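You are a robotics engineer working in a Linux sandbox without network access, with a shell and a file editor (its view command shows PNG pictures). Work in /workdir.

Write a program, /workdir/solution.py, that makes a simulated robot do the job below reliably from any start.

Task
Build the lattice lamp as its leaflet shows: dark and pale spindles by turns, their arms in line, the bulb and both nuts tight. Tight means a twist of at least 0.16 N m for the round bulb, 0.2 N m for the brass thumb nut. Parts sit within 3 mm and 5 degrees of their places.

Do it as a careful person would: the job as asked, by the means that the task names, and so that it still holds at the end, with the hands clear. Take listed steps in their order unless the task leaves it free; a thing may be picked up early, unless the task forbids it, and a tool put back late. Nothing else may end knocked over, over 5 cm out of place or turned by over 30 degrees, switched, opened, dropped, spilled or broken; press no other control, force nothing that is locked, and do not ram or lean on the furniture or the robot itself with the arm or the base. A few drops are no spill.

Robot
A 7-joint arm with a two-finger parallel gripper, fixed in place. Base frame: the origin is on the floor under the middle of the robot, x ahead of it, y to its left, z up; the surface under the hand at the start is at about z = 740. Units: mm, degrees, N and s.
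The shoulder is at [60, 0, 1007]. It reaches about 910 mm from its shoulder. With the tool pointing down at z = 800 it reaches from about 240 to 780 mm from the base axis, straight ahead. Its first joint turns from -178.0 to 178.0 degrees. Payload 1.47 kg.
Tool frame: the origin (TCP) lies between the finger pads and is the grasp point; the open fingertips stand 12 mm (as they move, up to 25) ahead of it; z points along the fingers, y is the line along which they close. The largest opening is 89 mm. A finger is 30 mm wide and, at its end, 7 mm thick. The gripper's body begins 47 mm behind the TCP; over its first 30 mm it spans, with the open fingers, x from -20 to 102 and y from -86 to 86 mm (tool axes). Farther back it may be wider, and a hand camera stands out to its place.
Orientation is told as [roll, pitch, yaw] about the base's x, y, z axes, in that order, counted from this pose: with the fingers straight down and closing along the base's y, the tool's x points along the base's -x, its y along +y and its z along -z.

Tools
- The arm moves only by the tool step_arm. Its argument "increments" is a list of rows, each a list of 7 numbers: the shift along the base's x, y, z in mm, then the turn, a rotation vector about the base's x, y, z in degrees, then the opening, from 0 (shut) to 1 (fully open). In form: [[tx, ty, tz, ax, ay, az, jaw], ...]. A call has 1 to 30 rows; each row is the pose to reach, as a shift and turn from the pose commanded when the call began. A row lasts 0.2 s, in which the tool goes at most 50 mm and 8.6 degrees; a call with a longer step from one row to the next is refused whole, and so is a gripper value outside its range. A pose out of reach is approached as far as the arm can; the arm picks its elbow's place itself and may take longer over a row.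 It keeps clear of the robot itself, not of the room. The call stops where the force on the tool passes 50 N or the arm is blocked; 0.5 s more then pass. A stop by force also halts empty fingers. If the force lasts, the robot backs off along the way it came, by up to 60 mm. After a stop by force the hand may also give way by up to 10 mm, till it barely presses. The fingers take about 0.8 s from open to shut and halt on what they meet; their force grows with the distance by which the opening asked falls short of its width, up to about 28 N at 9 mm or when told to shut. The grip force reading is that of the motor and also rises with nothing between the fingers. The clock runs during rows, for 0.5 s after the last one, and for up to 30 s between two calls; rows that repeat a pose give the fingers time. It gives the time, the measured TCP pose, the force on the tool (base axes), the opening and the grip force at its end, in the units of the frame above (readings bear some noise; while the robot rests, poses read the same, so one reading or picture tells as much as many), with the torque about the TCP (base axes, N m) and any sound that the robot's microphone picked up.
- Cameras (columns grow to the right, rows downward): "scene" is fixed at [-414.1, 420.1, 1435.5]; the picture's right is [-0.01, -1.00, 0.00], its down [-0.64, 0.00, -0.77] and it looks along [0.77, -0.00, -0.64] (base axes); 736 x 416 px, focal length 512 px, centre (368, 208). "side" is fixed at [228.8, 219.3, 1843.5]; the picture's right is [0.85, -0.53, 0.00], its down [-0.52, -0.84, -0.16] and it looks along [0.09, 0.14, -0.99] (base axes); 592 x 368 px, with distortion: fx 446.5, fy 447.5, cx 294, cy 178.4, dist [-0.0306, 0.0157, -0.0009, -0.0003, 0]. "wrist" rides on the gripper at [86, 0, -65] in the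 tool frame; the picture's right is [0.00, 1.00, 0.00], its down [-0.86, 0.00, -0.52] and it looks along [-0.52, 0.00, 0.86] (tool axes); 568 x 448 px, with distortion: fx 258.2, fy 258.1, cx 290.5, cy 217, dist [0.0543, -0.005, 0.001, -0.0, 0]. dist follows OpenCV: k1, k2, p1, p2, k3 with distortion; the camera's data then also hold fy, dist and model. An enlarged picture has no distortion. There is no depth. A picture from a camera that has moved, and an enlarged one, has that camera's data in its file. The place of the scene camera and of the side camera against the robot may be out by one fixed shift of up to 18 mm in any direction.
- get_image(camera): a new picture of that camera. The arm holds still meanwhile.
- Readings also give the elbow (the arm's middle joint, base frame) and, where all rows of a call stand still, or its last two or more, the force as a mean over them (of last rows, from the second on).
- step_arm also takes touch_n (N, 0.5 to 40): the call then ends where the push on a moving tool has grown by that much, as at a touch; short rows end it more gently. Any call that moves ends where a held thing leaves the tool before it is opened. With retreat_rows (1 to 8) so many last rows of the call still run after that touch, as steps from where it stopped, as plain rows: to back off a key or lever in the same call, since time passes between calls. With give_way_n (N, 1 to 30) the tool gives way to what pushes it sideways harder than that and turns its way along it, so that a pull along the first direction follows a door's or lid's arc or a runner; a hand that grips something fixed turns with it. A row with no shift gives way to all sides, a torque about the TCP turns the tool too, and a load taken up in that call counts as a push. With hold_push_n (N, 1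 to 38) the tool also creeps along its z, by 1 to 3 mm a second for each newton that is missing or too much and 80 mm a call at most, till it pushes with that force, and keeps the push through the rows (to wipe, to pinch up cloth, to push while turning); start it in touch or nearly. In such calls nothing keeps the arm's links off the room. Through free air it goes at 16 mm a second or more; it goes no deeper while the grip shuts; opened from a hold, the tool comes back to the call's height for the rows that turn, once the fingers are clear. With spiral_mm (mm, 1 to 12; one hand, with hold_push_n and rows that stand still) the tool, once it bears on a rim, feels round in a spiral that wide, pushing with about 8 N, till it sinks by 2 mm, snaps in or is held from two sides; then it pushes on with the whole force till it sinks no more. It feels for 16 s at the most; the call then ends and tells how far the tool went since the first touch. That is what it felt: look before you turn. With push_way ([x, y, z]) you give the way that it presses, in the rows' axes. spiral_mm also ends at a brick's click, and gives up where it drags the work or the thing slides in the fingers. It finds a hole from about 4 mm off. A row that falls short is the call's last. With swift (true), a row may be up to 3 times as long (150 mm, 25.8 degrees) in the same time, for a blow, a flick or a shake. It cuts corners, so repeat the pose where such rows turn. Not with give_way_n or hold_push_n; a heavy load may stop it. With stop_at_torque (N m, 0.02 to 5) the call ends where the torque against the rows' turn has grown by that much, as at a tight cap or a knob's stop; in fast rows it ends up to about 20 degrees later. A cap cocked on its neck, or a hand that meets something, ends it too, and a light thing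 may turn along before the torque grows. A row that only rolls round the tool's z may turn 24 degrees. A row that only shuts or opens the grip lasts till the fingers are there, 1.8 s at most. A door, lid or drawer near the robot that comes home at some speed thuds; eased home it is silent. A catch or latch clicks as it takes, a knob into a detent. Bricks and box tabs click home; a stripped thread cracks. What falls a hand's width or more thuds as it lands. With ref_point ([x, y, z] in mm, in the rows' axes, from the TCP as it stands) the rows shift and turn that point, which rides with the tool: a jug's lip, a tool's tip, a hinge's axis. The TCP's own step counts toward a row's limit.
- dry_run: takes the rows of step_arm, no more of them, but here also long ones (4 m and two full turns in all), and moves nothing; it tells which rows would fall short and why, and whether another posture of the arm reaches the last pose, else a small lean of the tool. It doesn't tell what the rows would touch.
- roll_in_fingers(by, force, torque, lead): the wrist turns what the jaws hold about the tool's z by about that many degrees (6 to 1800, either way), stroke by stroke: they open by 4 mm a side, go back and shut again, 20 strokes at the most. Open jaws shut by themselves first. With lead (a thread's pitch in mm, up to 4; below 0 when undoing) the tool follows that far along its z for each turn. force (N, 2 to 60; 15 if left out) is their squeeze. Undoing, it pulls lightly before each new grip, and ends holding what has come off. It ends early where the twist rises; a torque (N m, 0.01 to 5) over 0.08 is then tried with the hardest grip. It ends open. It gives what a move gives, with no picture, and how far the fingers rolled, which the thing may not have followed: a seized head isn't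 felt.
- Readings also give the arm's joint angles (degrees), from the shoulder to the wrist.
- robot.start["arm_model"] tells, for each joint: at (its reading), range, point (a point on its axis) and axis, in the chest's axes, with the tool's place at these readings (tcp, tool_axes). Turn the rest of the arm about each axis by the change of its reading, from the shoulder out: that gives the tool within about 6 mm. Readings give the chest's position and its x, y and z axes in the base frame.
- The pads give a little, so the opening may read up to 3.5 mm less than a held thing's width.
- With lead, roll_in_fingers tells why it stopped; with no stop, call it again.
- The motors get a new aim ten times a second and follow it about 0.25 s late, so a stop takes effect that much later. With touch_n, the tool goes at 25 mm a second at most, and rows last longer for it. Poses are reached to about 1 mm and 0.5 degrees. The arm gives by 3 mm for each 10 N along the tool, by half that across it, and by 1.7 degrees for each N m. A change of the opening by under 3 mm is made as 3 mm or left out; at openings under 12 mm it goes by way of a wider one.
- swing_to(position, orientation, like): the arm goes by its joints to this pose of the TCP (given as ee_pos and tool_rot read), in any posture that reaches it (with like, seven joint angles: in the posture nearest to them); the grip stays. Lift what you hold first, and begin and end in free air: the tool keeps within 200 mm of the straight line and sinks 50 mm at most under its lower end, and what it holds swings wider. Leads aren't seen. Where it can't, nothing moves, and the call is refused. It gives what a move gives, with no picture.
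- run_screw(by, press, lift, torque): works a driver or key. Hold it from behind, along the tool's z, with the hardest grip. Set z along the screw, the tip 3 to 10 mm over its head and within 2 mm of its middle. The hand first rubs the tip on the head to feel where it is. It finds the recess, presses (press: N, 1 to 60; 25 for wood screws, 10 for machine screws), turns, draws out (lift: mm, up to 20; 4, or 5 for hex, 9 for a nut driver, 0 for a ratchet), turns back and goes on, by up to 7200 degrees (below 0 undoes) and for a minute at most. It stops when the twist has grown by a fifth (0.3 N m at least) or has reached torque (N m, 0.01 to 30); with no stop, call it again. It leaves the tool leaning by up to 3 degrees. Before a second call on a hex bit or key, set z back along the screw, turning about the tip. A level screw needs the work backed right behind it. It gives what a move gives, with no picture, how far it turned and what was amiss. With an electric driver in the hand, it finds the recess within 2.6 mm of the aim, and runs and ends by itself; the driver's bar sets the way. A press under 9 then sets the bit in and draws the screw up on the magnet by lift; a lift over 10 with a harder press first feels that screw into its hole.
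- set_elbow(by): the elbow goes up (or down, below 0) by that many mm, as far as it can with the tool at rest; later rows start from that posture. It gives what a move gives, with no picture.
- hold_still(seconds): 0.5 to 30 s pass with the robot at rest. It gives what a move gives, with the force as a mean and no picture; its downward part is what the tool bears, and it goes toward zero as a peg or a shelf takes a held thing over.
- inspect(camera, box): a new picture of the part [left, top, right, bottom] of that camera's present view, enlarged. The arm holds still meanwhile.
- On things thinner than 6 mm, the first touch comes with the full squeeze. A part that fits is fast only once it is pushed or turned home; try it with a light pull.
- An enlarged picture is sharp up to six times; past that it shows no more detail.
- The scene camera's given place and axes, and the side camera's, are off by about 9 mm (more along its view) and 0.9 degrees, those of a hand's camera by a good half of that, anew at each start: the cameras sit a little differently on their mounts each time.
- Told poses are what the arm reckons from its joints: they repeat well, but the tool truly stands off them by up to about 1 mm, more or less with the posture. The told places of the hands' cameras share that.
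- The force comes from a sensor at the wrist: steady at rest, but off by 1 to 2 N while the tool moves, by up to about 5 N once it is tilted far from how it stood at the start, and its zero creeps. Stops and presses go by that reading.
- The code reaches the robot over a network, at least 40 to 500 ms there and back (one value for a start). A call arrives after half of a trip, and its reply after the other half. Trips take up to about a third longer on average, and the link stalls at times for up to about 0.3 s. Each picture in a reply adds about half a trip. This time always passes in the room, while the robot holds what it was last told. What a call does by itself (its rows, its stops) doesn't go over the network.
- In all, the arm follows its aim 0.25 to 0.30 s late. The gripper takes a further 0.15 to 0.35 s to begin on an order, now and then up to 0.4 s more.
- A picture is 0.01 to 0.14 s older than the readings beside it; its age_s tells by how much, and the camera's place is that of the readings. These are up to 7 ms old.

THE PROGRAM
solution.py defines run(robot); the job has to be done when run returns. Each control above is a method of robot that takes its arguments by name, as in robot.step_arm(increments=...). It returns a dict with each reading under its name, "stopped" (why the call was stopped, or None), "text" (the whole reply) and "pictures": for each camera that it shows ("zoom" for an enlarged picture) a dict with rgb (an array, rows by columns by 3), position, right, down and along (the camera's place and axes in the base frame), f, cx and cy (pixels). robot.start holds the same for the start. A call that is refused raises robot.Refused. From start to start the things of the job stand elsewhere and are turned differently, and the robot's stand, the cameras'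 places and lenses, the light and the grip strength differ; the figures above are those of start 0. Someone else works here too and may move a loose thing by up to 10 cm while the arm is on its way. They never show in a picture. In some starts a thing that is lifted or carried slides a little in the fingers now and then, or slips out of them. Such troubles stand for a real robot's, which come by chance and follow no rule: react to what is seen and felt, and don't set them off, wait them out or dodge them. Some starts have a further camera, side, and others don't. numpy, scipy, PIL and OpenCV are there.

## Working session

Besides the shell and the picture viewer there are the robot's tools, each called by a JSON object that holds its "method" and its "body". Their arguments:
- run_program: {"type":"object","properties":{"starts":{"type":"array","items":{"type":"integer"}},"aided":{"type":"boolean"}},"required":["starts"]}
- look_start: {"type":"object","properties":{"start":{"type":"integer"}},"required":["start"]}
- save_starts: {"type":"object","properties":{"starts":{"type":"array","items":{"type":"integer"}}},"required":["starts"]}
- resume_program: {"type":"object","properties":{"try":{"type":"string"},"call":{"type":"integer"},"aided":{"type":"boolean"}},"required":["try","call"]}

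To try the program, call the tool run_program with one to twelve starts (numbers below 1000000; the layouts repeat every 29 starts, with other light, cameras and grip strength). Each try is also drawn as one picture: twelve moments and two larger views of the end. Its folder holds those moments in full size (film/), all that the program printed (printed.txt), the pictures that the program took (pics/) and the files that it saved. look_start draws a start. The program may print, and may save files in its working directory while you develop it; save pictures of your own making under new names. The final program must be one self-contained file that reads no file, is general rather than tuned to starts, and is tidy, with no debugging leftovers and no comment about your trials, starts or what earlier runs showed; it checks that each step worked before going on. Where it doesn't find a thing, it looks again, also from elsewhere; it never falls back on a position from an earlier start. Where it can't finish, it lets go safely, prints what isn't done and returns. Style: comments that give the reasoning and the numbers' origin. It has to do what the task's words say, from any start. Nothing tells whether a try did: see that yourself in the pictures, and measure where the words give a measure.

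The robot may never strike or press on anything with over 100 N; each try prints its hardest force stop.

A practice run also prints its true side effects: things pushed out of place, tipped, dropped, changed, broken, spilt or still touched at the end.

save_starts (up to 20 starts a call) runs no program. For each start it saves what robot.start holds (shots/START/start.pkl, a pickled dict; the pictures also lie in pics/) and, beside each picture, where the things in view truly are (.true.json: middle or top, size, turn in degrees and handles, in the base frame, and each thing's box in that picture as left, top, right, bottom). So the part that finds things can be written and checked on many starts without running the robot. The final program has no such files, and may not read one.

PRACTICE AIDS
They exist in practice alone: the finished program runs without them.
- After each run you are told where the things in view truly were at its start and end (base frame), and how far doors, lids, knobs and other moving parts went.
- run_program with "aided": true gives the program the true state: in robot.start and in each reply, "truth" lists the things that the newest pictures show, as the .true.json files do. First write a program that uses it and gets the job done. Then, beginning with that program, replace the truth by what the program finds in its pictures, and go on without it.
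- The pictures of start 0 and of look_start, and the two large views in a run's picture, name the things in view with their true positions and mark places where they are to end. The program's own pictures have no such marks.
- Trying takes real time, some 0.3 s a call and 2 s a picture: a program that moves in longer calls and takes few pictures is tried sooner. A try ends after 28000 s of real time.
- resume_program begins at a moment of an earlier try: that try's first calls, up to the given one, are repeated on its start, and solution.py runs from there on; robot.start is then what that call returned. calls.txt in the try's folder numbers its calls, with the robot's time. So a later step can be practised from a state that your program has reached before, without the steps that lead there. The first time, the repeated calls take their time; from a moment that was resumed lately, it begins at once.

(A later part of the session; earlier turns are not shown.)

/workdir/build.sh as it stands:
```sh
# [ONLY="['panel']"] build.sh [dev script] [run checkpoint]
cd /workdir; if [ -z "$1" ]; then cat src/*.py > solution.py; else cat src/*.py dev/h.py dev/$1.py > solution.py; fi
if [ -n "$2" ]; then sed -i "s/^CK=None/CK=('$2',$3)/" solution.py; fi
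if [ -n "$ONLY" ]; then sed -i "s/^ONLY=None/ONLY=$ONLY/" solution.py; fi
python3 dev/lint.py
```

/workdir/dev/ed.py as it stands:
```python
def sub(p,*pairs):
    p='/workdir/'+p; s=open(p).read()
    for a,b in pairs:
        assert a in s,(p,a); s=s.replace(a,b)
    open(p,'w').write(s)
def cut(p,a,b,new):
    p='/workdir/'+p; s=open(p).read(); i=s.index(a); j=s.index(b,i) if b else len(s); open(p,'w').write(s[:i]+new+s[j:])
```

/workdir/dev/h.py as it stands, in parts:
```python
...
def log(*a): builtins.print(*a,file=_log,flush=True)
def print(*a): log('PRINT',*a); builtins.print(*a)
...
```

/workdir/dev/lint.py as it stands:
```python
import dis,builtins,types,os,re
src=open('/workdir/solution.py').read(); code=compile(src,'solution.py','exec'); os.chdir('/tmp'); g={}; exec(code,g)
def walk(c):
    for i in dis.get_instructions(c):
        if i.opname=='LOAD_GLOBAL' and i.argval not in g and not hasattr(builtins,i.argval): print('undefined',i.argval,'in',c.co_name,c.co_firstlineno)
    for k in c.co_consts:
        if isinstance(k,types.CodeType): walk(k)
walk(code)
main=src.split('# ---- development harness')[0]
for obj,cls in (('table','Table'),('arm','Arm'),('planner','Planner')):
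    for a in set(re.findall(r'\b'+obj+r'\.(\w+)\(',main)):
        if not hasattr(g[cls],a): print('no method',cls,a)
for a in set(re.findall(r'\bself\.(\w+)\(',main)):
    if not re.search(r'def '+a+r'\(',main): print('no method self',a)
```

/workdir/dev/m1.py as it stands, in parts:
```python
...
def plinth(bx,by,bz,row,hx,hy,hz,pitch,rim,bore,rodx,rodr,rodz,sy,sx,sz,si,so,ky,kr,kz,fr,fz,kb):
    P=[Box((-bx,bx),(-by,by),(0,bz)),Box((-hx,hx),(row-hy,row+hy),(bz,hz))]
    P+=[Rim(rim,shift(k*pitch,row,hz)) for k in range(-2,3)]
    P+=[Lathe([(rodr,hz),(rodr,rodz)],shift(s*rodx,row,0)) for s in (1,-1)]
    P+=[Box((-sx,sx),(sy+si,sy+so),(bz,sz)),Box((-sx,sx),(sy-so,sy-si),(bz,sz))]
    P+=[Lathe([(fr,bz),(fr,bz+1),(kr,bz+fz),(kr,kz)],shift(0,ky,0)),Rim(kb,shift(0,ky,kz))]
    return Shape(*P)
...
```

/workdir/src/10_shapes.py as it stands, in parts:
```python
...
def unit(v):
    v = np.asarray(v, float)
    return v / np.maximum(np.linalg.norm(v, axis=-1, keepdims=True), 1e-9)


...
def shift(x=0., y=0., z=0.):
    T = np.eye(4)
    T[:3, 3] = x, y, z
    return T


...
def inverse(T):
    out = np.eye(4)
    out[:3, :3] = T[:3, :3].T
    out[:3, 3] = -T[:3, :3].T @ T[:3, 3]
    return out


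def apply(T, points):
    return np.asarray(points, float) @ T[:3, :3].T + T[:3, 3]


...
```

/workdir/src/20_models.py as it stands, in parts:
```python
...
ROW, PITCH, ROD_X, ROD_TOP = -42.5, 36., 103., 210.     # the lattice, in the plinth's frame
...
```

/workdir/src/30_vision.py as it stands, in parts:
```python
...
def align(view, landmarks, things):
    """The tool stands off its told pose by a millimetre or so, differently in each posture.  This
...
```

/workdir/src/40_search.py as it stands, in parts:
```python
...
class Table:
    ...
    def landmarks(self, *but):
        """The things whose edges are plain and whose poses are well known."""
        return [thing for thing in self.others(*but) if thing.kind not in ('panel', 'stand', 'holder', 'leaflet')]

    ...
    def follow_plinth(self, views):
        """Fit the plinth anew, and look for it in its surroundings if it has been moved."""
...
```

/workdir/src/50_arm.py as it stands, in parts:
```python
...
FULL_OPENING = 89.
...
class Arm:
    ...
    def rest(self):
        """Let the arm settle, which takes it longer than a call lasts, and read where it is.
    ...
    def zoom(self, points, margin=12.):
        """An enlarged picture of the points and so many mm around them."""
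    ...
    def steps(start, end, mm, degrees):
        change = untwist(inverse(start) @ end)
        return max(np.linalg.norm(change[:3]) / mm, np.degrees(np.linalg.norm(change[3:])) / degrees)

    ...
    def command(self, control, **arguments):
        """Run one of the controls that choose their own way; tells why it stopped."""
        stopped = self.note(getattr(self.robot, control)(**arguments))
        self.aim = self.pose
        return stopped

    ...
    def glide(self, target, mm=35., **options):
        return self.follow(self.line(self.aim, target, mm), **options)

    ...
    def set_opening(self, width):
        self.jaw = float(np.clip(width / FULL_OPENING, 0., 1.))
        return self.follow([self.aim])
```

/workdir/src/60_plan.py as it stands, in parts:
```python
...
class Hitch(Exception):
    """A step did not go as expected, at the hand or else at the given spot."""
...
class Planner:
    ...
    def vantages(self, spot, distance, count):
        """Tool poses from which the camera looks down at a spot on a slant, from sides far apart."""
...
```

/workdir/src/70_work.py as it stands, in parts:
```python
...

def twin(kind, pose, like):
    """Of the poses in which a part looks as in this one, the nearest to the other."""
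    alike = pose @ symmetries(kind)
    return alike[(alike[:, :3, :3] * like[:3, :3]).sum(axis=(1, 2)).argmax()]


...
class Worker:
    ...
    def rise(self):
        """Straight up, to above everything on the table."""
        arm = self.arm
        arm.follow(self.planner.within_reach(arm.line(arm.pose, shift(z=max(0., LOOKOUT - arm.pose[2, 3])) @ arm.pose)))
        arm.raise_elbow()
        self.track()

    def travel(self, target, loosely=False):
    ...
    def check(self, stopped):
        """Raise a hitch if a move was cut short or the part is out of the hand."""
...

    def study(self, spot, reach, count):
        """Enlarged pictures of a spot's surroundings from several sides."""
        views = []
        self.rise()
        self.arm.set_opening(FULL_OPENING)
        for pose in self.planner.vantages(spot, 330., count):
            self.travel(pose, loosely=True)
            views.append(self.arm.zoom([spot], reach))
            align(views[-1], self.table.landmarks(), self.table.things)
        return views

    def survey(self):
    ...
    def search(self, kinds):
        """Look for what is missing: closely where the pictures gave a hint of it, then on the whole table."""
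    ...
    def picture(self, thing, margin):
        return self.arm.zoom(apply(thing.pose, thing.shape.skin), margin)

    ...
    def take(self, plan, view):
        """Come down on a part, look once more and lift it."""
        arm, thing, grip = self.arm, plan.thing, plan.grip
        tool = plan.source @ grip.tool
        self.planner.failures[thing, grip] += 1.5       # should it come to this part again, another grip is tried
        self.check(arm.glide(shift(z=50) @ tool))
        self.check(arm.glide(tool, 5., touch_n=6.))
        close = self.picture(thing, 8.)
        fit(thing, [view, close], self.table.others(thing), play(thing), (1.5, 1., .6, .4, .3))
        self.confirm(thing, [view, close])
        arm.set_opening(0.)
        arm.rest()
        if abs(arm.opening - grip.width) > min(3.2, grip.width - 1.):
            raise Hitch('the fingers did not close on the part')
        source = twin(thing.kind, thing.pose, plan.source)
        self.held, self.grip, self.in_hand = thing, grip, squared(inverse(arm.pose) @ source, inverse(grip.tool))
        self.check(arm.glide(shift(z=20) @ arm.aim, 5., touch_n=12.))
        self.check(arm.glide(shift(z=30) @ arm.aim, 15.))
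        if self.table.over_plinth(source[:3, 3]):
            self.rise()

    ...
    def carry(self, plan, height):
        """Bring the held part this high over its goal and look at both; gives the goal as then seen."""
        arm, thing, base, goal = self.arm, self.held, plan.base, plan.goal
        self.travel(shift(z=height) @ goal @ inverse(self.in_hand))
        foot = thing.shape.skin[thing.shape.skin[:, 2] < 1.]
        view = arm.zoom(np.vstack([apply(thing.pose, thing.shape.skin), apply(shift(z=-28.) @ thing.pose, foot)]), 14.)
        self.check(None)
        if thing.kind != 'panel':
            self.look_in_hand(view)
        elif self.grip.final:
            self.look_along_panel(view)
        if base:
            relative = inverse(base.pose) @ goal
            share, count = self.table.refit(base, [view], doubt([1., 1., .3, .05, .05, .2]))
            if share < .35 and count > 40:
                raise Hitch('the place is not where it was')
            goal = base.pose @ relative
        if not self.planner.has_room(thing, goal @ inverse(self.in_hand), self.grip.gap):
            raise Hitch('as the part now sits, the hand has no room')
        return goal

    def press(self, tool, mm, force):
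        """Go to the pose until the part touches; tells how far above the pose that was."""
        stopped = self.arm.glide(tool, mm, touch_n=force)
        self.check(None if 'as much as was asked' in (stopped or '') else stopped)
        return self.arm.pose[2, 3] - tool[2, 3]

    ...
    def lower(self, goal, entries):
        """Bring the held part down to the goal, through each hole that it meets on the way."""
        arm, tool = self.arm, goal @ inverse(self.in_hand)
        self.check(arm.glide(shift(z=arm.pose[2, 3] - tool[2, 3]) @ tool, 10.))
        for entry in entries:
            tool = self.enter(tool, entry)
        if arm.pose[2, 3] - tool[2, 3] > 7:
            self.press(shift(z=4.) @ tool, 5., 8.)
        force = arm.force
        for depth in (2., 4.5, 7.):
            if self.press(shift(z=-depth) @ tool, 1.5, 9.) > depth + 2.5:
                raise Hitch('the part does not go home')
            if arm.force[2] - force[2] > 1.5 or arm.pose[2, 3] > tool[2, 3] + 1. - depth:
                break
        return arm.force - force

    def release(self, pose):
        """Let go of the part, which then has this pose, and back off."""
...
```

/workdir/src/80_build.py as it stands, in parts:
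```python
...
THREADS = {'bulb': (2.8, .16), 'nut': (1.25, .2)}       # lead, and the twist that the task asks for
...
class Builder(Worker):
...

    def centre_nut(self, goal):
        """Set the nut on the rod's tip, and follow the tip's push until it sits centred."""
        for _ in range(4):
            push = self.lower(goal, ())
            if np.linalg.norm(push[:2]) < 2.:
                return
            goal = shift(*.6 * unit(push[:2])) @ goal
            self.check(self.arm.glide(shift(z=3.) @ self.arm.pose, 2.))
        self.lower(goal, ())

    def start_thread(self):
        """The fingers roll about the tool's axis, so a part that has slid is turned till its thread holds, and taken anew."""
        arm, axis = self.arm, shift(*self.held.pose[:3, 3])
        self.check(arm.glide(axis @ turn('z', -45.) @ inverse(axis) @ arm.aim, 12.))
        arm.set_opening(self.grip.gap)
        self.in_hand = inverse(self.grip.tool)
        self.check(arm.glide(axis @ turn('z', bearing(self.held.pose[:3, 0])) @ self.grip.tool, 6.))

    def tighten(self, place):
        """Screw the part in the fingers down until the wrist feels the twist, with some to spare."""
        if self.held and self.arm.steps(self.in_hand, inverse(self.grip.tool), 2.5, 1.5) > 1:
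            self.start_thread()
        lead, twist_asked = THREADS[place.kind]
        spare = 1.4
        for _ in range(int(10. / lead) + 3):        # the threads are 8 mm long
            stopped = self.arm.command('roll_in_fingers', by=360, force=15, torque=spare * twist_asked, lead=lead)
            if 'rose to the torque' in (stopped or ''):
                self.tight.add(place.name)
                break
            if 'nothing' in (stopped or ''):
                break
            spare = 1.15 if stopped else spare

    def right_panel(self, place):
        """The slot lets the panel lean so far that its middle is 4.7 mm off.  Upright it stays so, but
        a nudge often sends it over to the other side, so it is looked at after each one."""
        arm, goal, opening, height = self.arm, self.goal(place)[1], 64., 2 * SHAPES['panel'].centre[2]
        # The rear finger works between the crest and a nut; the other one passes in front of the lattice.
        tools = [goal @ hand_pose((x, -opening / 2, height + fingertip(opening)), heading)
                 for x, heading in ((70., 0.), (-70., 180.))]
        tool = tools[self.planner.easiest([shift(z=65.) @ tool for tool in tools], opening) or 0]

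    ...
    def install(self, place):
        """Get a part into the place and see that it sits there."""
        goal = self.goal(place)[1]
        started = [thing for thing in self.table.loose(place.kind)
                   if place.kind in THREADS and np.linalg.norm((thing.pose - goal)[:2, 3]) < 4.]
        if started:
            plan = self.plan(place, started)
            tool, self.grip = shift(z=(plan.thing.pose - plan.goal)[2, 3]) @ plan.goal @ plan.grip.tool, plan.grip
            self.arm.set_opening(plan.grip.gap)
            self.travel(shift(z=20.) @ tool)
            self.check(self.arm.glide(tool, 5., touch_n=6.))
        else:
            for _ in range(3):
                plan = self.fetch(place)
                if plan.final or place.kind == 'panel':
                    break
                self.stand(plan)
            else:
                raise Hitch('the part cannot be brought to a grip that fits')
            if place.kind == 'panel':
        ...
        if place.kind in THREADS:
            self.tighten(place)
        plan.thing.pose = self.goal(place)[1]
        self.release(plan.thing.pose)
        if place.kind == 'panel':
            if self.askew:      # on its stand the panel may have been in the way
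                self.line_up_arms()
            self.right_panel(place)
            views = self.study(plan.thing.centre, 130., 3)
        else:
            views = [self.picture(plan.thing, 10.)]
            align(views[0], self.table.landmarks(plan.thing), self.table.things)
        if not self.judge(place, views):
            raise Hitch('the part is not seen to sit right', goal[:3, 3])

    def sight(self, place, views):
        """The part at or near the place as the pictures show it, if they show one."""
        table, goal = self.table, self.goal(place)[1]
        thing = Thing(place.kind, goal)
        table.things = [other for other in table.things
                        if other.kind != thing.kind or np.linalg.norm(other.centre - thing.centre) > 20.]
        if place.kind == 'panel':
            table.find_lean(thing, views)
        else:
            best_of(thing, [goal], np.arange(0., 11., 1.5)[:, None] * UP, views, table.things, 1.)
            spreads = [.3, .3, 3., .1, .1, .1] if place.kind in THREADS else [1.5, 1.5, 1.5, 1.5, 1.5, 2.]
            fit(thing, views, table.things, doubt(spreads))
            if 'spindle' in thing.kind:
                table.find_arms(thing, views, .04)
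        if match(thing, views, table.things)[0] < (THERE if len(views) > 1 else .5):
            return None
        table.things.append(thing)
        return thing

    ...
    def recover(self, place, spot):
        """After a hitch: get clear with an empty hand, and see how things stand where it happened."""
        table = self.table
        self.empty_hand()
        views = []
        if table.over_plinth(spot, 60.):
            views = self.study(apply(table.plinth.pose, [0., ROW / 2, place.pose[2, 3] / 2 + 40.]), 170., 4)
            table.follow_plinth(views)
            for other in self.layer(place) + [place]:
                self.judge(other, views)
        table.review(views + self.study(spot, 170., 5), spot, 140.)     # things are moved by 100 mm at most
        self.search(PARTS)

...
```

```bash
cd /workdir && cat > /tmp/e1.py <<'EOF'
exec(open('dev/ed.py').read())
sub('src/70_work.py',
('''    def study(self, spot, reach, count):
        """Enlarged pictures of a spot's surroundings from several sides."""
        views = []
        self.rise()
        self.arm.set_opening(FULL_OPENING)
        for pose in self.planner.vantages(spot, 330., count):
            self.travel(pose, loosely=True)
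            views.append(self.arm.zoom([spot], reach))
            align(views[-1], self.table.landmarks(), self.table.things)
        return views
''','''    def study(self, spot, reach, count, lamp_moved=False):
        """Enlarged pictures of a spot's surroundings from several sides."""
        table, views = self.table, []
        self.rise()
        self.arm.set_opening(FULL_OPENING)
        for pose in self.planner.vantages(spot, 330., count):
            self.travel(pose, loosely=True)
            views.append(self.arm.zoom([spot], reach))
        if lamp_moved:
            table.follow_plinth(views)
        for view in views:
            align(view, table.landmarks(), table.things)
        return views
'''),
('''        self.check(arm.glide(shift(z=20) @ arm.aim, 5., touch_n=12.))
        self.check(arm.glide(shift(z=30) @ arm.aim, 15.))
        if self.table''','''        caught = arm.glide(shift(z=20) @ arm.aim, 5., touch_n=12.)
        if touched(caught):
            self.release(source)
        self.check(caught)
        self.check(arm.glide(shift(z=30) @ arm.aim, 15.))
        if self.table'''),
('''        self.check(None if 'as much as was asked' in (stopped or '') else stopped)
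''','''        self.check(None if touched(stopped) else stopped)
'''),
('''def twin(kind, pose, like):''','''def touched(stopped):
    return 'as much as was asked' in (stopped or '')


def twin(kind, pose, like):'''),
('''            if share < .35 and count > 40:''','''            if share < .35 and count > 90:'''),
('''> depth + 2.5:''','''> depth + 3.5:'''),
)
cut('src/80_build.py','    def centre_nut(self, goal):','    def start_thread(self):','''    def centre_nut(self, goal):
        """Set the nut on the rod's tip, and follow the push on it until it sits centred; beside the tip the push lasts."""
        for _ in range(5):
            push = self.lower(goal, ())
            if np.linalg.norm(push[:2]) < 2.:
                return
            goal = shift(*.6 * unit(push[:2])) @ goal
            self.check(self.arm.glide(shift(z=3.) @ self.arm.pose, 2.))
        raise Hitch('the nut does not find the rod')

''')
cut('src/80_build.py','    def tighten(self, place):','    def right_panel(self, place):','''    def take_on_thread(self, place, things):
        """Put the fingers round a part that already stands on its thread; gives the plan for it."""
        arm, plan = self.arm, self.plan(place, things)
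        start, self.grip = plan.goal @ plan.grip.tool, plan.grip
        tool = shift(z=(plan.thing.pose - plan.goal)[2, 3]) @ start
        arm.set_opening(plan.grip.gap)
        self.travel(shift(z=20.) @ tool)
        self.check(arm.glide(tool, 5., touch_n=6.))
        if place.kind == 'nut':
            # A nut that missed the thread has slid down the rod; a light pull brings only such a one back to the tip.
            arm.set_opening(0.)
            arm.rest()
            self.press(shift(z=.5) @ start, .6, 3.)
        self.in_hand = inverse(plan.grip.tool)
        return plan

    def tighten(self, place):
        """Screw the part in the fingers down until the wrist feels the twist, with some to spare."""
        arm = self.arm
        if arm.steps(self.in_hand, inverse(self.grip.tool), 2.5, 1.5) > 1:
            self.start_thread()
        lead, twist_asked = THREADS[place.kind]
        spare = 1.4
        height, lowest = arm.pose[2, 3], (self.goal(place)[1] @ self.grip.tool)[2, 3]
        for _ in range(int(10. / lead) + 3):        # the threads are 8 mm long
            stopped = arm.command('roll_in_fingers', by=360, force=15, torque=spare * twist_asked, lead=lead)
            if 'rose to the torque' in (stopped or ''):
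                self.tight.add(place.name)
                break
            if 'nothing' in (stopped or ''):
                break
            spare = 1.15 if stopped else spare
            # The hand creeps up or down from stroke to stroke, so it is brought back to where the part must be.
            height = max(height - lead, lowest)
            if abs(arm.pose[2, 3] - height) > 1.5:
                arm.jaw = arm.opening / FULL_OPENING
                self.check(arm.glide(shift(z=height - arm.pose[2, 3]) @ arm.pose, 3., touch_n=6.))

''')
sub('src/80_build.py',
('''(thing.pose - goal)[:2, 3]) < 4.]
        if started:
            plan = self.plan(place, started)
            tool, self.grip = shift(z=(plan.thing.pose - plan.goal)[2, 3]) @ plan.goal @ plan.grip.tool, plan.grip
            self.arm.set_opening(plan.grip.gap)
            self.travel(shift(z=20.) @ tool)
            self.check(self.arm.glide(tool, 5., touch_n=6.))
''','''(thing.pose - goal)[:2, 3]) < 7.]
        if started:
            plan = self.take_on_thread(place, started)
'''),
('''            views = self.study(plan.thing.centre, 130., 3)
        else:
            views = [self.picture(plan.thing, 10.)]''','''            views = self.study(plan.thing.centre, 130., 3)
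        elif place.kind in THREADS:     # screwing may drag the lamp along
            views = self.study_lamp(place)
        else:
            views = [self.picture(plan.thing, 10.)]'''),
('''    def sight(self, place, views):''','''    def study_lamp(self, place):
        """Pictures of the lamp up to this place, to which the plinth is fitted anew."""
        return self.study(apply(self.table.plinth.pose, [0., ROW / 2, place.pose[2, 3] / 2 + 40.]), 170., 4, lamp_moved=True)

    def sight(self, place, views):'''),
('''            views = self.study(apply(table.plinth.pose, [0., ROW / 2, place.pose[2, 3] / 2 + 40.]), 170., 4)
            table.follow_plinth(views)
''','''            views = self.study_lamp(place)
'''),
)
EOF
python3 /tmp/e1.py; grep -n "def \|^class " src/60_plan.py src/45_grips.py; sed -n '/def grips/,/^def symm/p' src/45_grips.py
```

```text
src/60_plan.py:6:class Hitch(Exception):
src/60_plan.py:9:    def __init__(self, text, spot=None):
src/60_plan.py:20:class Planner:
src/60_plan.py:23:    def __init__(self, arm, table):
src/60_plan.py:27:    def costs(self, relief, tools, gap, rise):
src/60_plan.py:40:    def turning(self, tools):
src/60_plan.py:44:    def rate(self, relief, kind, pose, options, rise, skews=(0.,)):
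src/60_plan.py:57:    def easiest(self, tools, gap, ends=None):
src/60_plan.py:67:    def has_room(self, thing, tool, gap):
src/60_plan.py:71:    def stations(self, thing, relief, bare=False):
src/60_plan.py:87:        def handy(place):
src/60_plan.py:91:        def fitting(base, p):
src/60_plan.py:107:    def plan(self, thing, goal, base, rise, begun=None):
src/60_plan.py:131:    def aside(self, thing, grip, bare):
src/60_plan.py:140:    def footing(self, panel, holds):
src/60_plan.py:148:    def vantages(self, spot, distance, count):
src/60_plan.py:164:    def within_reach(self, poses):
src/60_plan.py:172:    def way(self, target, held=None):
src/60_plan.py:179:        def at(height, pose):
src/60_plan.py:182:        def rated(start, *legs):
src/60_plan.py:189:        def overhead(end):
src/60_plan.py:203:        def low():
src/45_grips.py:6:def hand_pose(place, heading, tilt=0.):
src/45_grips.py:11:class Grip:
src/45_grips.py:17:    def __init__(self, point, width, depth, tilt, heading=0., aside=0., cost=0., final=True, skew=0.):
src/45_grips.py:26:def grips(kind):
src/45_grips.py:61:def symmetries(kind):
src/45_grips.py:71:def hand_points(opening):
src/45_grips.py:78:class Relief:
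src/45_grips.py:85:    def __init__(self, things):
src/45_grips.py:94:    def room(self, poses, points):
src/45_grips.py:109:    def crowding(self, poses, points):
def grips(kind):
    if 'spindle' in kind:
        # Flat on the block the pads fix the arms' line; on the top bead and collar they leave the heading free.
        found = [Grip((0, 0, 40), 17.5, 10, tilt) for tilt in range(-50, 51, 10)]
        found += [Grip((0, 0, 40), 17.5, 4, tilt, cost=.4) for tilt in range(-20, 21, 10)]
        found += [Grip((0, 0, 60), 16.6, 6, tilt, heading, np.clip(tilt / 3.5, -9, 9), .5, False)
                  for tilt in (-45, -30, -15, 15, 30, 45) for heading in range(30, 151, 15)]
        found += [Grip((0, 0, 64), 16.6, 4, tilt, 90, -np.sign(tilt) * aside, 1., False)
                  for tilt, aside in ((60, 8), (-60, 8), (75, 6), (-75, 6), (90, 0), (-90, 0))]
    elif kind == 'post':
        found = [Grip((0, 0, 44), 23.6, 16, tilt) for tilt in range(-60, 61, 10)]
        found += [Grip((0, 0, 51), 23.6, 6, tilt, aside=-np.sign(tilt) * 8, cost=.5) for tilt in (-75, -60, -45, 45, 60, 75)]
    elif kind == 'bulb':
        # At a tilt near -53 the globe hides the cap from the camera.
        found = [Grip((0, 0, BULB_WAIST), 44.8, 12, tilt, cost=2.5 * (abs(tilt + 53) < 25), final=tilt == 0)
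                 for tilt in range(-120, 121, 12)]
        found += [Grip((0, 0, BULB_WAIST), 44.8, 8, tilt, cost=3., final=False, skew=skew)
                  for tilt in range(-135, 136, 15) for skew in (-28, 28)]
    elif kind == 'nut':
        found = [Grip((0, 0, 7), 26., 4.5, tilt, cost=1.5 * abs(tilt)) for tilt in (0, -1.5, 1.5, -3, 3)]
        found += [Grip((0, 0, 9), 26., 3, tilt, aside=np.sign(tilt) * 8, final=False) for tilt in (-30, 30)]
    elif kind == 'panel':
        # Behind the top rail the fingers only have room upright, between the crest and a nut.  There the
        # camera stands out beyond the panel's end and sees its foot.
        found = [Grip((70, 0, 143.5), 3., 6, 0)]
        found += [Grip((x, 0, 138), 3., 11, tilt, cost=abs(x - 30) / 150, final=False)
                  for x in (-76, -40, 0, 40, 76) for tilt in range(-75, 76, 15)]
    else:
        found = [Grip((x, 0, 3 + 16 * np.sin(np.radians(abs(tilt)))), 28., 0, tilt, cost=abs(x) / 30)
                 for x in range(-60, 61, 15) for tilt in range(-30, 31, 15)]
    body = hand_points(0)[1]
    return [grip for grip in found if SHAPES[kind].distance(apply(grip.tool, body)).min() > 5.]


@functools.lru_cache(None)
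def symmetries(kind):
```

```bash
cd /workdir && cat src/60_plan.py
```

```text
# ---------------------------------------------------------------------------
# Choosing grips and ways.
# ---------------------------------------------------------------------------
class Hitch(Exception):
    """A step did not go as expected, at the hand or else at the given spot."""

    def __init__(self, text, spot=None):
        super().__init__(text)
        self.spot = spot


REGRASP = 4.    # the cost of standing a part up and taking it anew
CEILING = TABLE + 440.      # from here the held panel clears the finished lamp
Plan = collections.namedtuple('Plan', 'cost thing grip source goal base final')
Way = collections.namedtuple('Way', 'cost legs')


class Planner:
    """Rates tool poses by the arm's reach and the hand's room."""

    def __init__(self, arm, table):
        self.arm, self.table = arm, table
        self.failures = collections.Counter()       # added costs of the grips that went wrong on a thing

    def costs(self, relief, tools, gap, rise):
        """For tool poses that are come to from so far above."""
        cost = np.maximum(self.arm.strain(tools), self.arm.strain(shift(z=rise) @ tools))
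        fingers, body = hand_points(round(gap) - 2)
        wrist, forearm = self.arm.posture(tools)[:2]
        ball = np.vstack([circle(70., -20., 25.)[0], circle(45., -60., 25.)[0]])
        at_wrist = np.tile(np.eye(4), (len(tools), 1, 1))
        at_wrist[:, :3, 3] = wrist
        for poses, points, weight in ((tools, fingers, .5), (tools, body, 1.5), (at_wrist, ball, 1.5)):
            open_ = np.isfinite(cost)
            cost[open_] += weight * relief.crowding(poses[open_], points)
        return cost

    def turning(self, tools):
        """Of poses that are much alike, the one with the least turn from the hand's present pose wins."""
        return .06 * (3 - (tools[..., :3, :3] * self.arm.pose[:3, :3]).sum(axis=(-1, -2)))

    def rate(self, relief, kind, pose, options, rise, skews=(0.,)):
        """For each grip its least cost on a part at this pose, and the part's pose as the grip would have it.

        That is one of its symmetric poses, or one that is a little skew: the pads square a loose part."""
        holds = np.array([[grip.tool @ shift(z=fingertip(grip.width)) @ turn('x', skew) @ shift(z=-fingertip(grip.width))
                           for skew in skews] for grip in options])
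        tools = ((pose @ symmetries(kind))[:, None] @ holds[:, None]).reshape(len(options), -1, 4, 4)
        cost = self.costs(relief, tools.reshape(-1, 4, 4), max(grip.gap for grip in options), rise)
        cost = cost.reshape(len(options), -1) + np.where(tools[..., 2, 2] < -.2, 0., np.inf)
        cost += .5 * (np.degrees(np.arccos(np.clip(-tools[..., 2, 2], -1, 1))) / 50.) ** 2
        cost += self.turning(tools) + np.resize(np.abs(skews) / 2., cost.shape[1])
        return cost.min(axis=1), np.array([T[k] @ inverse(grip.tool) for T, k, grip in zip(tools, cost.argmin(axis=1), options)])

    def easiest(self, tools, gap, ends=None):
        """The index of the best one among these poses of the empty hand, if any has room.

        At their ends, where given, only the hand's body needs room: the fingers may reach in under a rail."""
        relief, tools = Relief(self.table.things), np.array(tools)
        cost = self.costs(relief, tools, gap, 0.) + self.turning(tools)
        if ends:
            cost += relief.crowding(ends, hand_points(0)[1]) + self.arm.strain(np.array(ends))
        return cost.argmin() if np.isfinite(cost.min()) else None

    def has_room(self, thing, tool, gap):
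        relief = Relief(self.table.others(thing))
        return all(relief.room([tool], points)[0] > 0 for points in hand_points(round(gap) - 4))

    def stations(self, thing, relief, bare=False):
        """Places where a part can be stood up and taken anew, each with a cost, its base and a list of poses."""
        table, holes = self.table, []
        if 'spindle' in thing.kind:
            holes = [(rack, apply(rack.pose, [x, 0, 20 - TENON])) for rack in table.all('rack') for x in RACK_HOLES]
        elif thing.kind == 'bulb':
            holes = [(holder, apply(holder.pose, [0, 0, HOLDER_FLOOR])) for holder in table.all('holder')]
        elif thing.kind == 'panel' and not bare:
            return [(0., stand, [stand.pose @ shift(z=STAND_FLOOR)]) for stand in table.all('stand')]
        holes = [(base, p) for base, p in holes if not bare
                 and all(other.shape.distance(apply(inverse(other.pose), p + 18 * UP)) > 12 for other in table.others(thing, base))]
        spots = grid(700., 35.) + [*self.arm.shoulder[:2], TABLE]
        spots = spots[table.on_top(spots) > thing.shape.radius + 40]
        ring = np.vstack([circle(r, 9., 12.)[0] for r in spaced(0., min(thing.shape.solids[0].half[0], 25.) + 25, 12.)])
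        spots = [(None, p) for p in spots[relief.room([shift(*p) for p in spots], ring) >= 15]]

        def handy(place):
            return (abs(np.linalg.norm((place[1] - self.arm.shoulder)[:2]) - 470)
                    + .3 * np.linalg.norm(place[1] - thing.centre))

        def fitting(base, p):
            if thing.kind == 'bulb' and not base:
                return [shift(*p) @ attitude for attitude in resting('bulb')[1][::2]]
            turns = range(0, 180, 15) if len(symmetries(thing.kind)) < 24 else (0,)
            poses = np.array([shift(*p) @ turn('z', yaw) for yaw in turns])
            if thing.shape.radius > 100:
                poses = poses[relief.room(shift(z=9.) @ poses, thing.shape.skin) >= 15]
            return list(poses)

        # On the bare table a spindle stands on a tenon 7 mm across and the bulb only lies, so holes go first.
        found = []
        for extra, places in ((0., holes), (4. * thing.kind.endswith(('spindle', 'bulb')), spots)):
            stations = ((extra, base, fitting(base, p)) for base, p in sorted(places, key=handy))
            found += itertools.islice((station for station in stations if station[2]), 3)
        return found

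    def plan(self, thing, goal, base, rise, begun=None):
        """The best way to get the thing to the goal: at once, or else first to a station.

        A grip that is begun is kept against what one step of margin can cost."""
        relief = Relief(self.table.others(thing))
        options = grips(thing.kind)
        own = np.array([grip.cost + self.failures[thing, grip] - 2.5 * (grip is begun) for grip in options])
        take, sources = self.rate(relief, thing.kind, thing.pose, options, 50., (0., 5., -5.))
        put, goals = np.full(len(options), np.inf), np.zeros_like(sources)
        final = np.flatnonzero([grip.final for grip in options])
        put[final], goals[final] = self.rate(relief, thing.kind, goal, [options[k] for k in final], rise)
        k = (own + take + put).argmin()
        best = Plan((own + take + put)[k], thing, options[k], sources[k], goals[k], base, True)
        first, second = (np.argsort(own + cost)[:count] for cost, count in ((take, 10), (put, 4)))
        least = REGRASP + (own + take).min() + (own + put).min()
        for extra, station, poses in self.stations(thing, relief, thing.kind == 'panel') if least < best.cost else ():
            for pose in poses if least + extra < best.cost else ():
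                via, places = self.rate(relief, thing.kind, pose, [options[k] for k in np.r_[first, second]], 50.)
                down, on = (own + take)[first] + via[:len(first)], (own + put)[second] + via[len(first):]
                cost, k = REGRASP + extra + down.min() + on.min(), first[down.argmin()]
                if cost < best.cost:
                    best = Plan(cost, thing, options[k], sources[k], places[down.argmin()], station, False)
        return best

    def aside(self, thing, grip, bare):
        """The best way to stand the held part down, if wished on the bare table."""
        relief, plans = Relief(self.table.others(thing)), []
        for extra, station, poses in self.stations(thing, relief, bare):
            for pose in poses:
                cost, goal = self.rate(relief, thing.kind, pose, [grip], 50.)
                plans.append(Plan(extra + cost[0], thing, grip, None, goal[0], station, False))
        return min(plans, key=lambda plan: plan.cost, default=None)

    def footing(self, panel, holds):
        """A pose on the bare table in which the panel can be held by each of these grips."""
        relief = Relief(self.table.others(panel))
        poses = np.array([pose @ flip for _, _, station in self.stations(panel, relief, True)
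                          for pose in station for flip in symmetries('panel')])
        cost = sum(self.costs(relief, poses @ grip.tool, grip.gap, 50.) for grip in holds)
        return poses[(cost + self.turning(poses @ holds[0].tool)).argmin()]

    def vantages(self, spot, distance, count):
        """Tool poses from which the camera looks down at a spot on a slant, from sides far apart."""
        sides = np.arange(0., 360., 15.)
        eyes = [shift(*spot) @ turn('z', side) @ turn('y', slant) @ shift(z=distance) @ turn('x', 180.) @ turn('z', roll)
                for side in sides for slant in (45., 35.) for roll in range(0, 360, 30)]
        tools = np.array(eyes) @ inverse(self.arm.camera.mount)
        cost = self.costs(Relief(self.table.things), tools, FULL_OPENING, 0.) + 2 * (1 + tools[:, 2, 2])
        cost, tools = cost.reshape(len(sides), -1), tools.reshape(len(sides), -1, 4, 4)
        chosen, least = [], cost.min(axis=1)
        while len(chosen) < count and np.isfinite(least.min()):
            chosen.append(least.argmin())
            apart = np.abs(wrap(sides - sides[chosen[-1]]))
            least = least + np.where(apart < 20, np.inf, 60. / np.maximum(apart, 1.))
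        outward = bearing(spot - self.arm.shoulder)
        return [tools[k, cost[k].argmin()] for k in sorted(chosen, key=lambda k: (sides[k] - outward) % 360)]

    def within_reach(self, poses):
        """The poses, drawn toward the first joint where they are too far out."""
        poses = np.array(poses)
        for _ in range(80):
            far = self.arm.posture(poses)[2] > SPAN
            poses[far, :2, 3] -= 3. * unit(poses[far, :2, 3] - self.arm.shoulder[:2])
        return list(poses)

    def way(self, target, held=None):
        """Legs from here to the target; each lists its poses, and whether the way to them is narrow."""
        arm, relief = self.arm, Relief(self.table.others(held))
        points = np.vstack(hand_points(round(arm.opening)))
        if held:
            points = np.vstack([points, thinned(apply(inverse(arm.pose) @ held.pose, held.shape.skin), 4.)])

        def at(height, pose):
            return pose if height is None else shift(z=height - pose[2, 3]) @ pose

        def rated(start, *legs):
            legs = [self.within_reach(leg) for leg in legs[:-1]] + [self.within_reach(legs[-1])[:-1] + legs[-1][-1:]]
            poses = [start] + sum(legs, [])
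            rows = [np.minimum(relief.crowding(arm.line(p, q, 11.), points), 6.) for p, q in zip(poses, poses[1:])]
            narrow = (row.max() > 1. for row in rows)
            return Way(sum((row + 2. * row ** 3).sum() for row in rows), [list(zip(leg, narrow)) for leg in legs])

        def overhead(end):
            """Up, round the first joint and down; a longer way clears any small part that may have been moved into it."""
            far = np.linalg.norm((end - arm.pose)[:2, 3]) > 60.
            floor = far * (TABLE + 100. - min((points @ T[2, :3]).min() for T in (arm.pose, end)))
            ways, level = [], max(arm.pose[2, 3], end[2, 3], floor)
            direct = [None] * bool(min(arm.pose[2, 3], end[2, 3]) > floor)
            for height in direct + list(np.arange(level, max(level + 1, CEILING), 20.)):
                a, b = at(height, arm.pose), at(height, end)
                cost, legs = rated(arm.pose, arm.line(arm.pose, a), arm.arc(a, b), arm.line(b, end))
                ways.append(Way(cost + .1 * len(ways), legs))
                if cost < .1:
                    break
            return min(ways, key=lambda way: way.cost)

        def low():
            """The lower and slower a part is carried, the less far it bounces and rolls should it slip."""
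            poses = np.array([arm.pose] + arm.arc(arm.pose, target, 20.))
            heights = TABLE + 100. - (points @ poses[:, 2, :3].T).min(axis=0)
            heights[[0, -1]] = np.maximum(heights, poses[:, 2, 3])[[0, -1]]
            for _ in range(20):
                heights += 15. * (relief.room(list(map(at, heights, poses)), points) < relief.MARGINS[-1])
            apart = np.abs(np.subtract.outer(*[np.arange(len(poses))] * 2))
            poses = list(map(at, (heights - 30. * np.maximum(apart - 1, 0)).max(axis=1), poses))
            return rated(arm.pose, arm.line(arm.pose, poses[0]), poses[1:], arm.line(poses[-1], target))

        best = overhead(target)
        if held and held.kind != 'panel' and np.linalg.norm((target - arm.pose)[:2, 3]) > 60.:
            way = low()
            best = way if way.cost < best.cost + 2. else best
        if best.cost < 12. or arm.posture(at(CEILING, target))[2] < SPAN:
            return best.legs
        # The arm can't reach high enough to come straight down, and is least exact when stretched out.
        # So a level stretch from one side is tried.
        best = best._replace(cost=best.cost + 5.)
        gates = [at(height, target @ turn('z', angle) @ shift(230.) @ turn('z', -angle))
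                 for height in np.arange(target[2, 3], CEILING, 30.) for angle in range(0, 360, 30)]
        endings = [(rated(gate, arm.line(gate, at(gate[2, 3], target)), arm.line(at(gate[2, 3], target), target)), gate)
                   for gate in gates if arm.posture(gate)[2] < SPAN]
        for ending, gate in sorted(endings, key=lambda pair: pair[0].cost)[:3]:
            approach = overhead(gate)
            best = min(best, Way(approach.cost + ending.cost, approach.legs + ending.legs), key=lambda way: way.cost)
        return best.legs
```

```bash
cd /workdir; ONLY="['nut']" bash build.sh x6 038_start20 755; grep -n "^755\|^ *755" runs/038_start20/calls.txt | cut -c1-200
```

```text
755:755 1486.5 s inspect
```

{"method": "resume_program", "body": {"try": "038_start20", "call": 755}}

```text
start 20: the program ran to its end; ended at 1668 s after 34 calls; force stops 0; side effects: none; picture: runs/039_start20/film.png
truly, at the start (base frame, mm): weighted lamp plinth middle [436.0, -216.0, 845.0], turned -86.0 degrees; dark spindle middle [585.0, 270.0, 780.0], turned -12.0 degrees; dark spindle middle [558.0, 140.0, 791.0], turned -92.0 degrees; dark spindle middle [646.0, 95.0, 780.0], turned -125.0 degrees; dark spindle middle [555.0, 44.0, 791.0], turned -92.0 degrees; dark spindle middle [554.0, -4.0, 791.0], turned -92.0 degrees; pale spindle middle [477.0, -421.0, 791.0], turned -92.0 degrees; pale spindle middle [476.0, -469.0, 791.0], turned -92.0 degrees; pale spindle middle [402.0, -500.0, 780.0], turned -86.0 degrees; pale spindle middle [473.0, -565.0, 791.0], turned -92.0 degrees; pale spindle middle [563.0, -632.0, 780.0], turned 159.0 degrees; bored post middle [437.0, 24.0, 783.0], turned 160.0 degrees; bored post middle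 [631.0, 148.0, 771.0], turned 148.0 degrees; bored post middle [284.0, 114.0, 771.0], turned 120.0 degrees; bored post middle [465.0, 100.0, 783.0], turned -66.0 degrees; middle rail middle [347.0, 105.0, 750.0], turned -96.0 degrees
truly, at the end (base frame, mm): weighted lamp plinth middle [433.0, -215.0, 845.0], turned -85.0 degrees; dark spindle middle [388.0, -183.0, 895.0], turned -85.0 degrees; dark spindle middle [391.0, -219.0, 813.0], turned -85.0 degrees; dark spindle middle [395.0, -254.0, 895.0], turned -85.0 degrees; dark spindle middle [384.0, -147.0, 813.0], turned 95.0 degrees; dark spindle middle [398.0, -290.0, 813.0], turned 95.0 degrees; pale spindle middle [395.0, -254.0, 813.0], turned 95.0 degrees; pale spindle middle [388.0, -183.0, 813.0], turned 96.0 degrees; pale spindle middle [384.0, -147.0, 895.0], turned -85.0 degrees; pale spindle middle [398.0, -290.0, 895.0], turned -85.0 degrees; pale spindle middle [391.0, -218.0, 895.0], turned -85.0 degrees; bored post middle [401.0, -321.0, 813.0], turned 151.0 degrees; bored post middle [381.0, -116.0, 895.0], turned 161.0 degrees; bored post middle [381.0, -116.0, 813.0], turned 110.0 degrees; bored post middle [401.0, -321.0, 895.0], turned -53.0 degrees; middle rail middle [391.0, -218.0, 854.0], turned -84.0 degrees
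undone []
```

```bash
cd /workdir; cut -c1-200 runs/039_start20/log.txt | sed "s/'by': 360,'force': 15,//" | grep -v TEXT | head -40
```

```text
CHECKPOINT 755 BUILD right nut t 1486.5
plan right nut cost 0.7 tilt 0 final True take [400.2, -319.6, 969.5, -180.0, -0.0, -85.0] put [399.8, -319.7, 975.7, -180.0, -0.0, -85.0] 0.1s
  #756 1x[0,0,0,0,0,0,0.4] -> [401.9,-419.3,970.8] F[-0.5,-0.3,-0.7] T[0.05,-0.08,-0.01] w35.7  
  #757 set_elbow{'by': 200} -> [401.7,-419.5,971.1] F[0,0,-0.3] T[-0.01,0,0] w35.7  
  #758 2x[0,0,38.4,0,0,0,0.4] -> [402,-418.9,1009.6] F[-0.3,0.1,-1] T[-0.01,-0.05,-0.01] w35.7  
  #759 3x[-1.9,99.8,0,-3.9,-0.3,5.3,0.4] -> [399.6,-319.4,1008.9] F[-0.5,0,-0.5] T[0,-0.09,0] w35.7  
  #760 1x[0,0,-20,0,0,-0,0.4] -> [399.8,-319.4,989.6] F[-0.6,0.1,-0.6] T[-0.02,-0.07,0] w35.7  
  #761 5x[0,0,-20,-0,0,0,0.4]{'touch_n': 6.0} -> [399.8,-319.2,969.3] F[0,0.1,-0.4] T[-0.03,0,0] w35.7  
  #762 1x[0,0,0,-0,0,0,0] -> [399.8,-319.2,969.4] F[-0.1,0.2,-0.2] T[-0.01,-0.05,0] w26.0  
  #764 12x[-0,-0.2,6.8,0,-0.1,-0.1,0]{'touch_n': 3.0} -> [400.7,-319.3,971.3] F[-0.4,0.3,-0.5] T[-0.06,-0.11,0.01] w26.0 j[-79,-1,36,117,0,64,41] stopped in row 5: TOUCH; the commanded pose now lies o
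  #765 roll_in_fingers{'torque': 0.27999999999999997,'lead': 1.25} -> [400.7,-321.3,970.4] F[-0.1,-0.1,-0.6] T[0.01,-0.02,0] w39.3  
  #766 roll_in_fingers{'torque': 0.27999999999999997,'lead': 1.25} -> [400.5,-321.1,969.2] F[-0.2,-0.2,-0.2] T[0.03,-0.02,0] w39.3  
  #767 roll_in_fingers{'torque': 0.27999999999999997,'lead': 1.25} -> [400.6,-321.5,968.3] F[-0.4,-0.3,0] T[0.04,-0.05,0] w39.3  
  #768 roll_in_fingers{'torque': 0.27999999999999997,'lead': 1.25} -> [400.2,-321.7,967.2] F[-0.1,0.2,-0.4] T[-0.03,0,0] w39.3  
  #769 roll_in_fingers{'torque': 0.27999999999999997,'lead': 1.25} -> [400.5,-321.7,967.4] F[0,0.2,0] T[-0.03,0.01,0.01] w39.3  the twist at the wrist rose to the torque asked fo
  #770 1x[0,0,0,0,0,0,0.4] -> [400.5,-321.7,967.4] F[-0.1,0.3,0] T[-0.04,0,0] w36.3  
  #771 3x[0,0,15,0,0,0,0.4] -> [400.8,-321.8,982.5] F[-0.3,-0.2,-0.3] T[0.02,-0.04,0.01] w36.3  
  #772 3x[0,0,35,0,0,0,0.4] -> [400.4,-321.5,1017.9] F[-0.3,0.3,-0.3] T[-0.04,-0.03,0] w36.3  
  #773 2x[-0.1,0.2,62.6,-0.1,-0,-0,0.4] -> [400.3,-321.8,1081] F[-0.2,0.6,-0.2] T[-0.09,-0.03,0.01] w36.3  
  #774 1x[0,0,0,0,0,0,1] -> [400.2,-321.4,1080.5] F[-0.2,0.5,0.1] T[-0.07,-0.03,0] w88.4  
  #775 11x[109.4,106.7,11.3,2.3,4.6,77.7,1] -> [509.9,-214.3,1091.3] F[-0.6,0.1,-0.3] T[-0.02,-0.08,0.01] w88.4 j[-18,7,-7,87,-1,89,-25] 
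  #778 13x[-98.3,97.2,-0.1,-0.1,0.1,90.1,1] -> [411.6,-117.4,1091.3] F[-0.5,0.2,0.1] T[-0.03,-0.07,0.01] w88.4 j[-9,-22,-6,118,-6,82,-103] 
  #781 19x[-47.5,-58.1,-0,3.1,-7,-142.4,1] -> [364.2,-175.4,1091.4] F[-0.3,0.7,-0.1] T[-0.1,-0.04,0] w88.4 j[-37,-26,5,122,2,82,20] 
  #782 17x[-49.8,-40.2,0,6.9,-2.7,-127.2,1] -> [314.9,-215.4,1091] F[0,0.6,-0.3] T[-0.07,0,0] w88.4 j[-66,-32,17,125,12,84,128] 
  #785 13x[98.2,-97.4,0,0,0,90.1,1] -> [412.3,-313.4,1091.4] F[-0.2,0.4,-0.3] T[-0.07,-0.02,-0.01] w88.4 j[-54,1,11,95,2,87,47] 
refit plinth 0.68/2151 [-0.1, -0.9, 0.1, 0.0, 0.0, 0.5]
judge 787 right nut True 0.75/310 [-0.2, -0.2, 0.6, 0.0, -0.0, -0.0] 
CHECKPOINT 787 end t 1660.3
  #788 1x[-0.1,-0.2,0.1,-0.1,0,-0,1] -> [412.4,-313.4,1091.5] F[-0.4,0.4,-0.1] T[-0.06,-0.04,0] w88.4  
PRINT undone []
```

```bash
cd /workdir && cat > dev/t37.py <<'EOF'
# slips and slides: at which lift of a try they came
import sys,re,glob
for d in sorted(glob.glob('/workdir/runs/0[23]*_start*')):
    try: t=open(d+'/log.txt').read()
    except: continue
    n=0; out=[]; what=''
    for l in t.split('\n'):
        if l.startswith('take '): n+=1
        if l.startswith('CHECKPOINT'): what=' '.join(l.split()[3:-2]); T=l.split()[-1]
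        if l.startswith('PRINT') and 'slipped' in l: out.append(f'SLIP {n} {what} t{T}')
        if l.startswith('in hand') and 'ACCEPTED' in l: out.append(f'slide {n} {what} '+re.search(r'\[.*?\]',l)[0].replace(' ',''))
        if l.startswith('PRINT') and 'not where' in l: out.append(f'moved {n} {what}')
    if n>12: print(d[-11:].replace('start',''),n,'; '.join(out))
EOF
python3 dev/t37.py | cut -c1-330
```

```text
/022_1 22 
022_10 23 slide 1 bulb [-1.9,7.5,1.0,8.5,2.2,-0.0]; slide 13 upper spindle 1 [0.1,0.2,-6.5,-0.1,0.2,0.0]; SLIP 17 upper spindle 4 t961.1; slide 18 upper spindle 4 [0.2,-0.3,-3.6,0.1,0.4,-0.0]; slide 19 upper spindle 4 [-0.3,-0.3,-5.1,-0.1,0.1,-0.0]
022_14 23 slide 12 upper spindle 5 [0.1,-0.1,-1.5,0.1,0.1,-0.0]; slide 18 upper spindle 2 [0.0,0.1,-3.1,-0.1,-0.1,-0.0]
/022_2 20 
/029_0 20 slide 6 lower spindle 2 [0.0,0.0,0.0,-0.0,-0.0,-0.0]
029_19 22 slide 4 lower right post [0.0,0.0,0.0,0.0,0.0,-0.0]; slide 8 lower spindle 3 [-0.0,-0.0,0.0,0.0,0.0,0.0]
/029_4 20 slide 11 upper right post [0.0,0.0,0.0,0.0,0.0,0.0]
/029_8 20 slide 1 bulb [0.0,0.0,0.0,-0.0,-0.0,-0.0]; slide 1 bulb [0.0,-0.0,0.0,0.0,-0.0,-0.0]; slide 2 bulb [0.0,0.0,0.0,0.0,-0.0,-0.0]; slide 2 bulb [0.0,-0.0,0.0,0.0,-0.0,0.0]; slide 4 lower left post [-0.0,0.0,0.0,0.0,-0.0,-0.0]; SLIP 6 lower spindle 5 t561.8; slide 11 lower spindle 2 [0.0,0.0,0.0,0.0,-0.0,0.0]; slide 14 upp
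/030_3 13 
/030_6 24 slide 1 bulb [0.0,0.0,0.0,-0.0,0.0,-0.0]; slide 5 lower right post [0.0,0.0,0.0,0.0,0.0,-0.0]; slide 8 lower spindle 4 [0.0,0.0,0.0,-0.0,-0.0,0.0]; slide 11 lower spindle 2 [0.0,0.0,0.0,-0.0,0.0,-0.0]; slide 20 upper spindle 2 [0.0,0.0,-0.0,0.0,0.0,-0.0]
/030_7 20 slide 11 upper right post [0.0,0.0,0.0,-0.0,-0.0,-0.0]; slide 16 upper spindle 2 [-0.0,-0.0,0.0,0.0,0.0,-0.0]
031_11 20 
031_12 25 slide 4 lower right post [0.4,0.1,-12.6,-0.0,-0.0,-0.0]; slide 9 lower spindle 2 [0.0,-0.4,-1.6,0.0,-0.0,0.0]; SLIP 10 middle rail t680.3; SLIP 11 middle rail t777.4; slide 14 upper right post [1.1,3.6,0.8,4.7,-1.3,0.0]; SLIP 18 upper spindle 3 t1287.6; slide 20 upper spindle 2 [0.0,-0.1,-7.4,-0.0,0.0,0.0]
/031_5 22 slide 1 bulb [-0.8,1.1,0.2,-0.0,0.0,0.0]; slide 2 bulb [4.3,-1.9,0.1,-2.1,-4.3,0.1]; slide 11 upper left post [-0.8,0.6,0.0,-0.0,0.1,0.0]; slide 20 left nut [2.6,-2.0,-0.1,-7.0,-8.9,-0.0]
/031_9 20 slide 7 lower spindle 3 [-0.1,0.0,-3.7,0.0,0.0,0.0]
034_13 22 moved 0 bulb; moved 11 upper right post; moved 14 upper spindle 4; SLIP 17 upper spindle 2 t1097.7
034_15 21 moved 1 lower left post; slide 6 lower spindle 4 [-0.3,0.3,-6.3,-0.0,0.0,0.0]; slide 8 lower spindle 2 [0.8,-0.8,0.1,0.0,-0.0,-0.0]; slide 9 middle rail [0.7,-0.6,-4.1,-1.7,-1.8,-0.0]; moved 10 upper right post; moved 14 upper spindle 3; moved 16 top rail
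034_17 20 moved 8 middle rail; moved 14 upper spindle 3
036_38 20 moved 6 lower spindle 3; moved 8 middle rail
036_40 22 slide 8 lower spindle 2 [0.5,-0.7,-12.2,-0.0,-0.0,0.0]; moved 10 upper right post; SLIP 18 top rail t1309.8
036_45 21 moved 2 lower right post; SLIP 11 upper right post t730.0; slide 12 upper right post [0.2,1.3,1.5,-0.0,-0.1,0.0]; slide 12 upper right post [0.1,0.4,-0.0,0.0,0.0,-0.0]; slide 15 upper spindle 4 [0.0,-0.3,-4.0,-0.0,0.0,0.0]; moved 16 upper spindle 2; moved 19 right nut
036_47 20 moved 1 lower left post; slide 16 upper spindle 3 [-0.2,-1.1,0.3,0.0,-0.1,-0.0]; moved 16 top rail; moved 19 panel
037_32 21 moved 17 top rail
037_34 23 moved 8 lower spindle 3
037_36 20 
037_37 21 slide 18 top rail [0.3,-0.0,0.8,-0.0,0.0,0.2]
037_58 20 
038_20 22 slide 1 bulb [5.9,-1.1,-0.7,1.7,-1.4,5.6]; slide 7 lower spindle 1 [-0.1,1.0,-3.6,-0.0,-0.0,-0.0]; slide 10 lower spindle 2 [0.0,-0.6,-8.3,0.0,0.0,-0.0]
038_21 22 slide 11 upper left post [0.0,-0.4,0.3,-0.1,0.0,0.0]
038_22 21 
038_23 22 slide 9 lower spindle 2 [0.1,-0.2,-7.2,-0.0,0.0,-0.0]; slide 10 middle rail [0.6,-0.5,-3.2,-1.2,-1.3,0.0]; slide 13 upper spindle 5 [-0.1,-0.1,-3.6,-0.0,0.0,-0.0]; moved 15 upper spindle 4; slide 15 upper spindle 4 [-0.2,0.2,-3.8,0.0,0.0,0.0]; slide 18 upper spindle 2 [0.2,-0.1,-2.7,-0.0,-0.0,-0.0]
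038_24 21 SLIP 2 lower left post t248.8; slide 3 lower left post [0.5,-1.5,0.1,0.0,-0.0,0.0]; slide 6 lower spindle 1 [-0.1,-0.1,-3.2,-0.0,0.0,0.0]; slide 6 lower spindle 1 [0.0,-0.0,-4.6,-0.0,0.0,-0.0]; slide 8 lower spindle 3 [0.1,0.2,-3.2,-0.0,-0.0,0.0]; slide 17 upper spindle 2 [0.2,0.4,-3.2,-0.0,-0.0,0.0]
```

```bash
cd /workdir; bash build.sh x6
```

```text
(no output)
```

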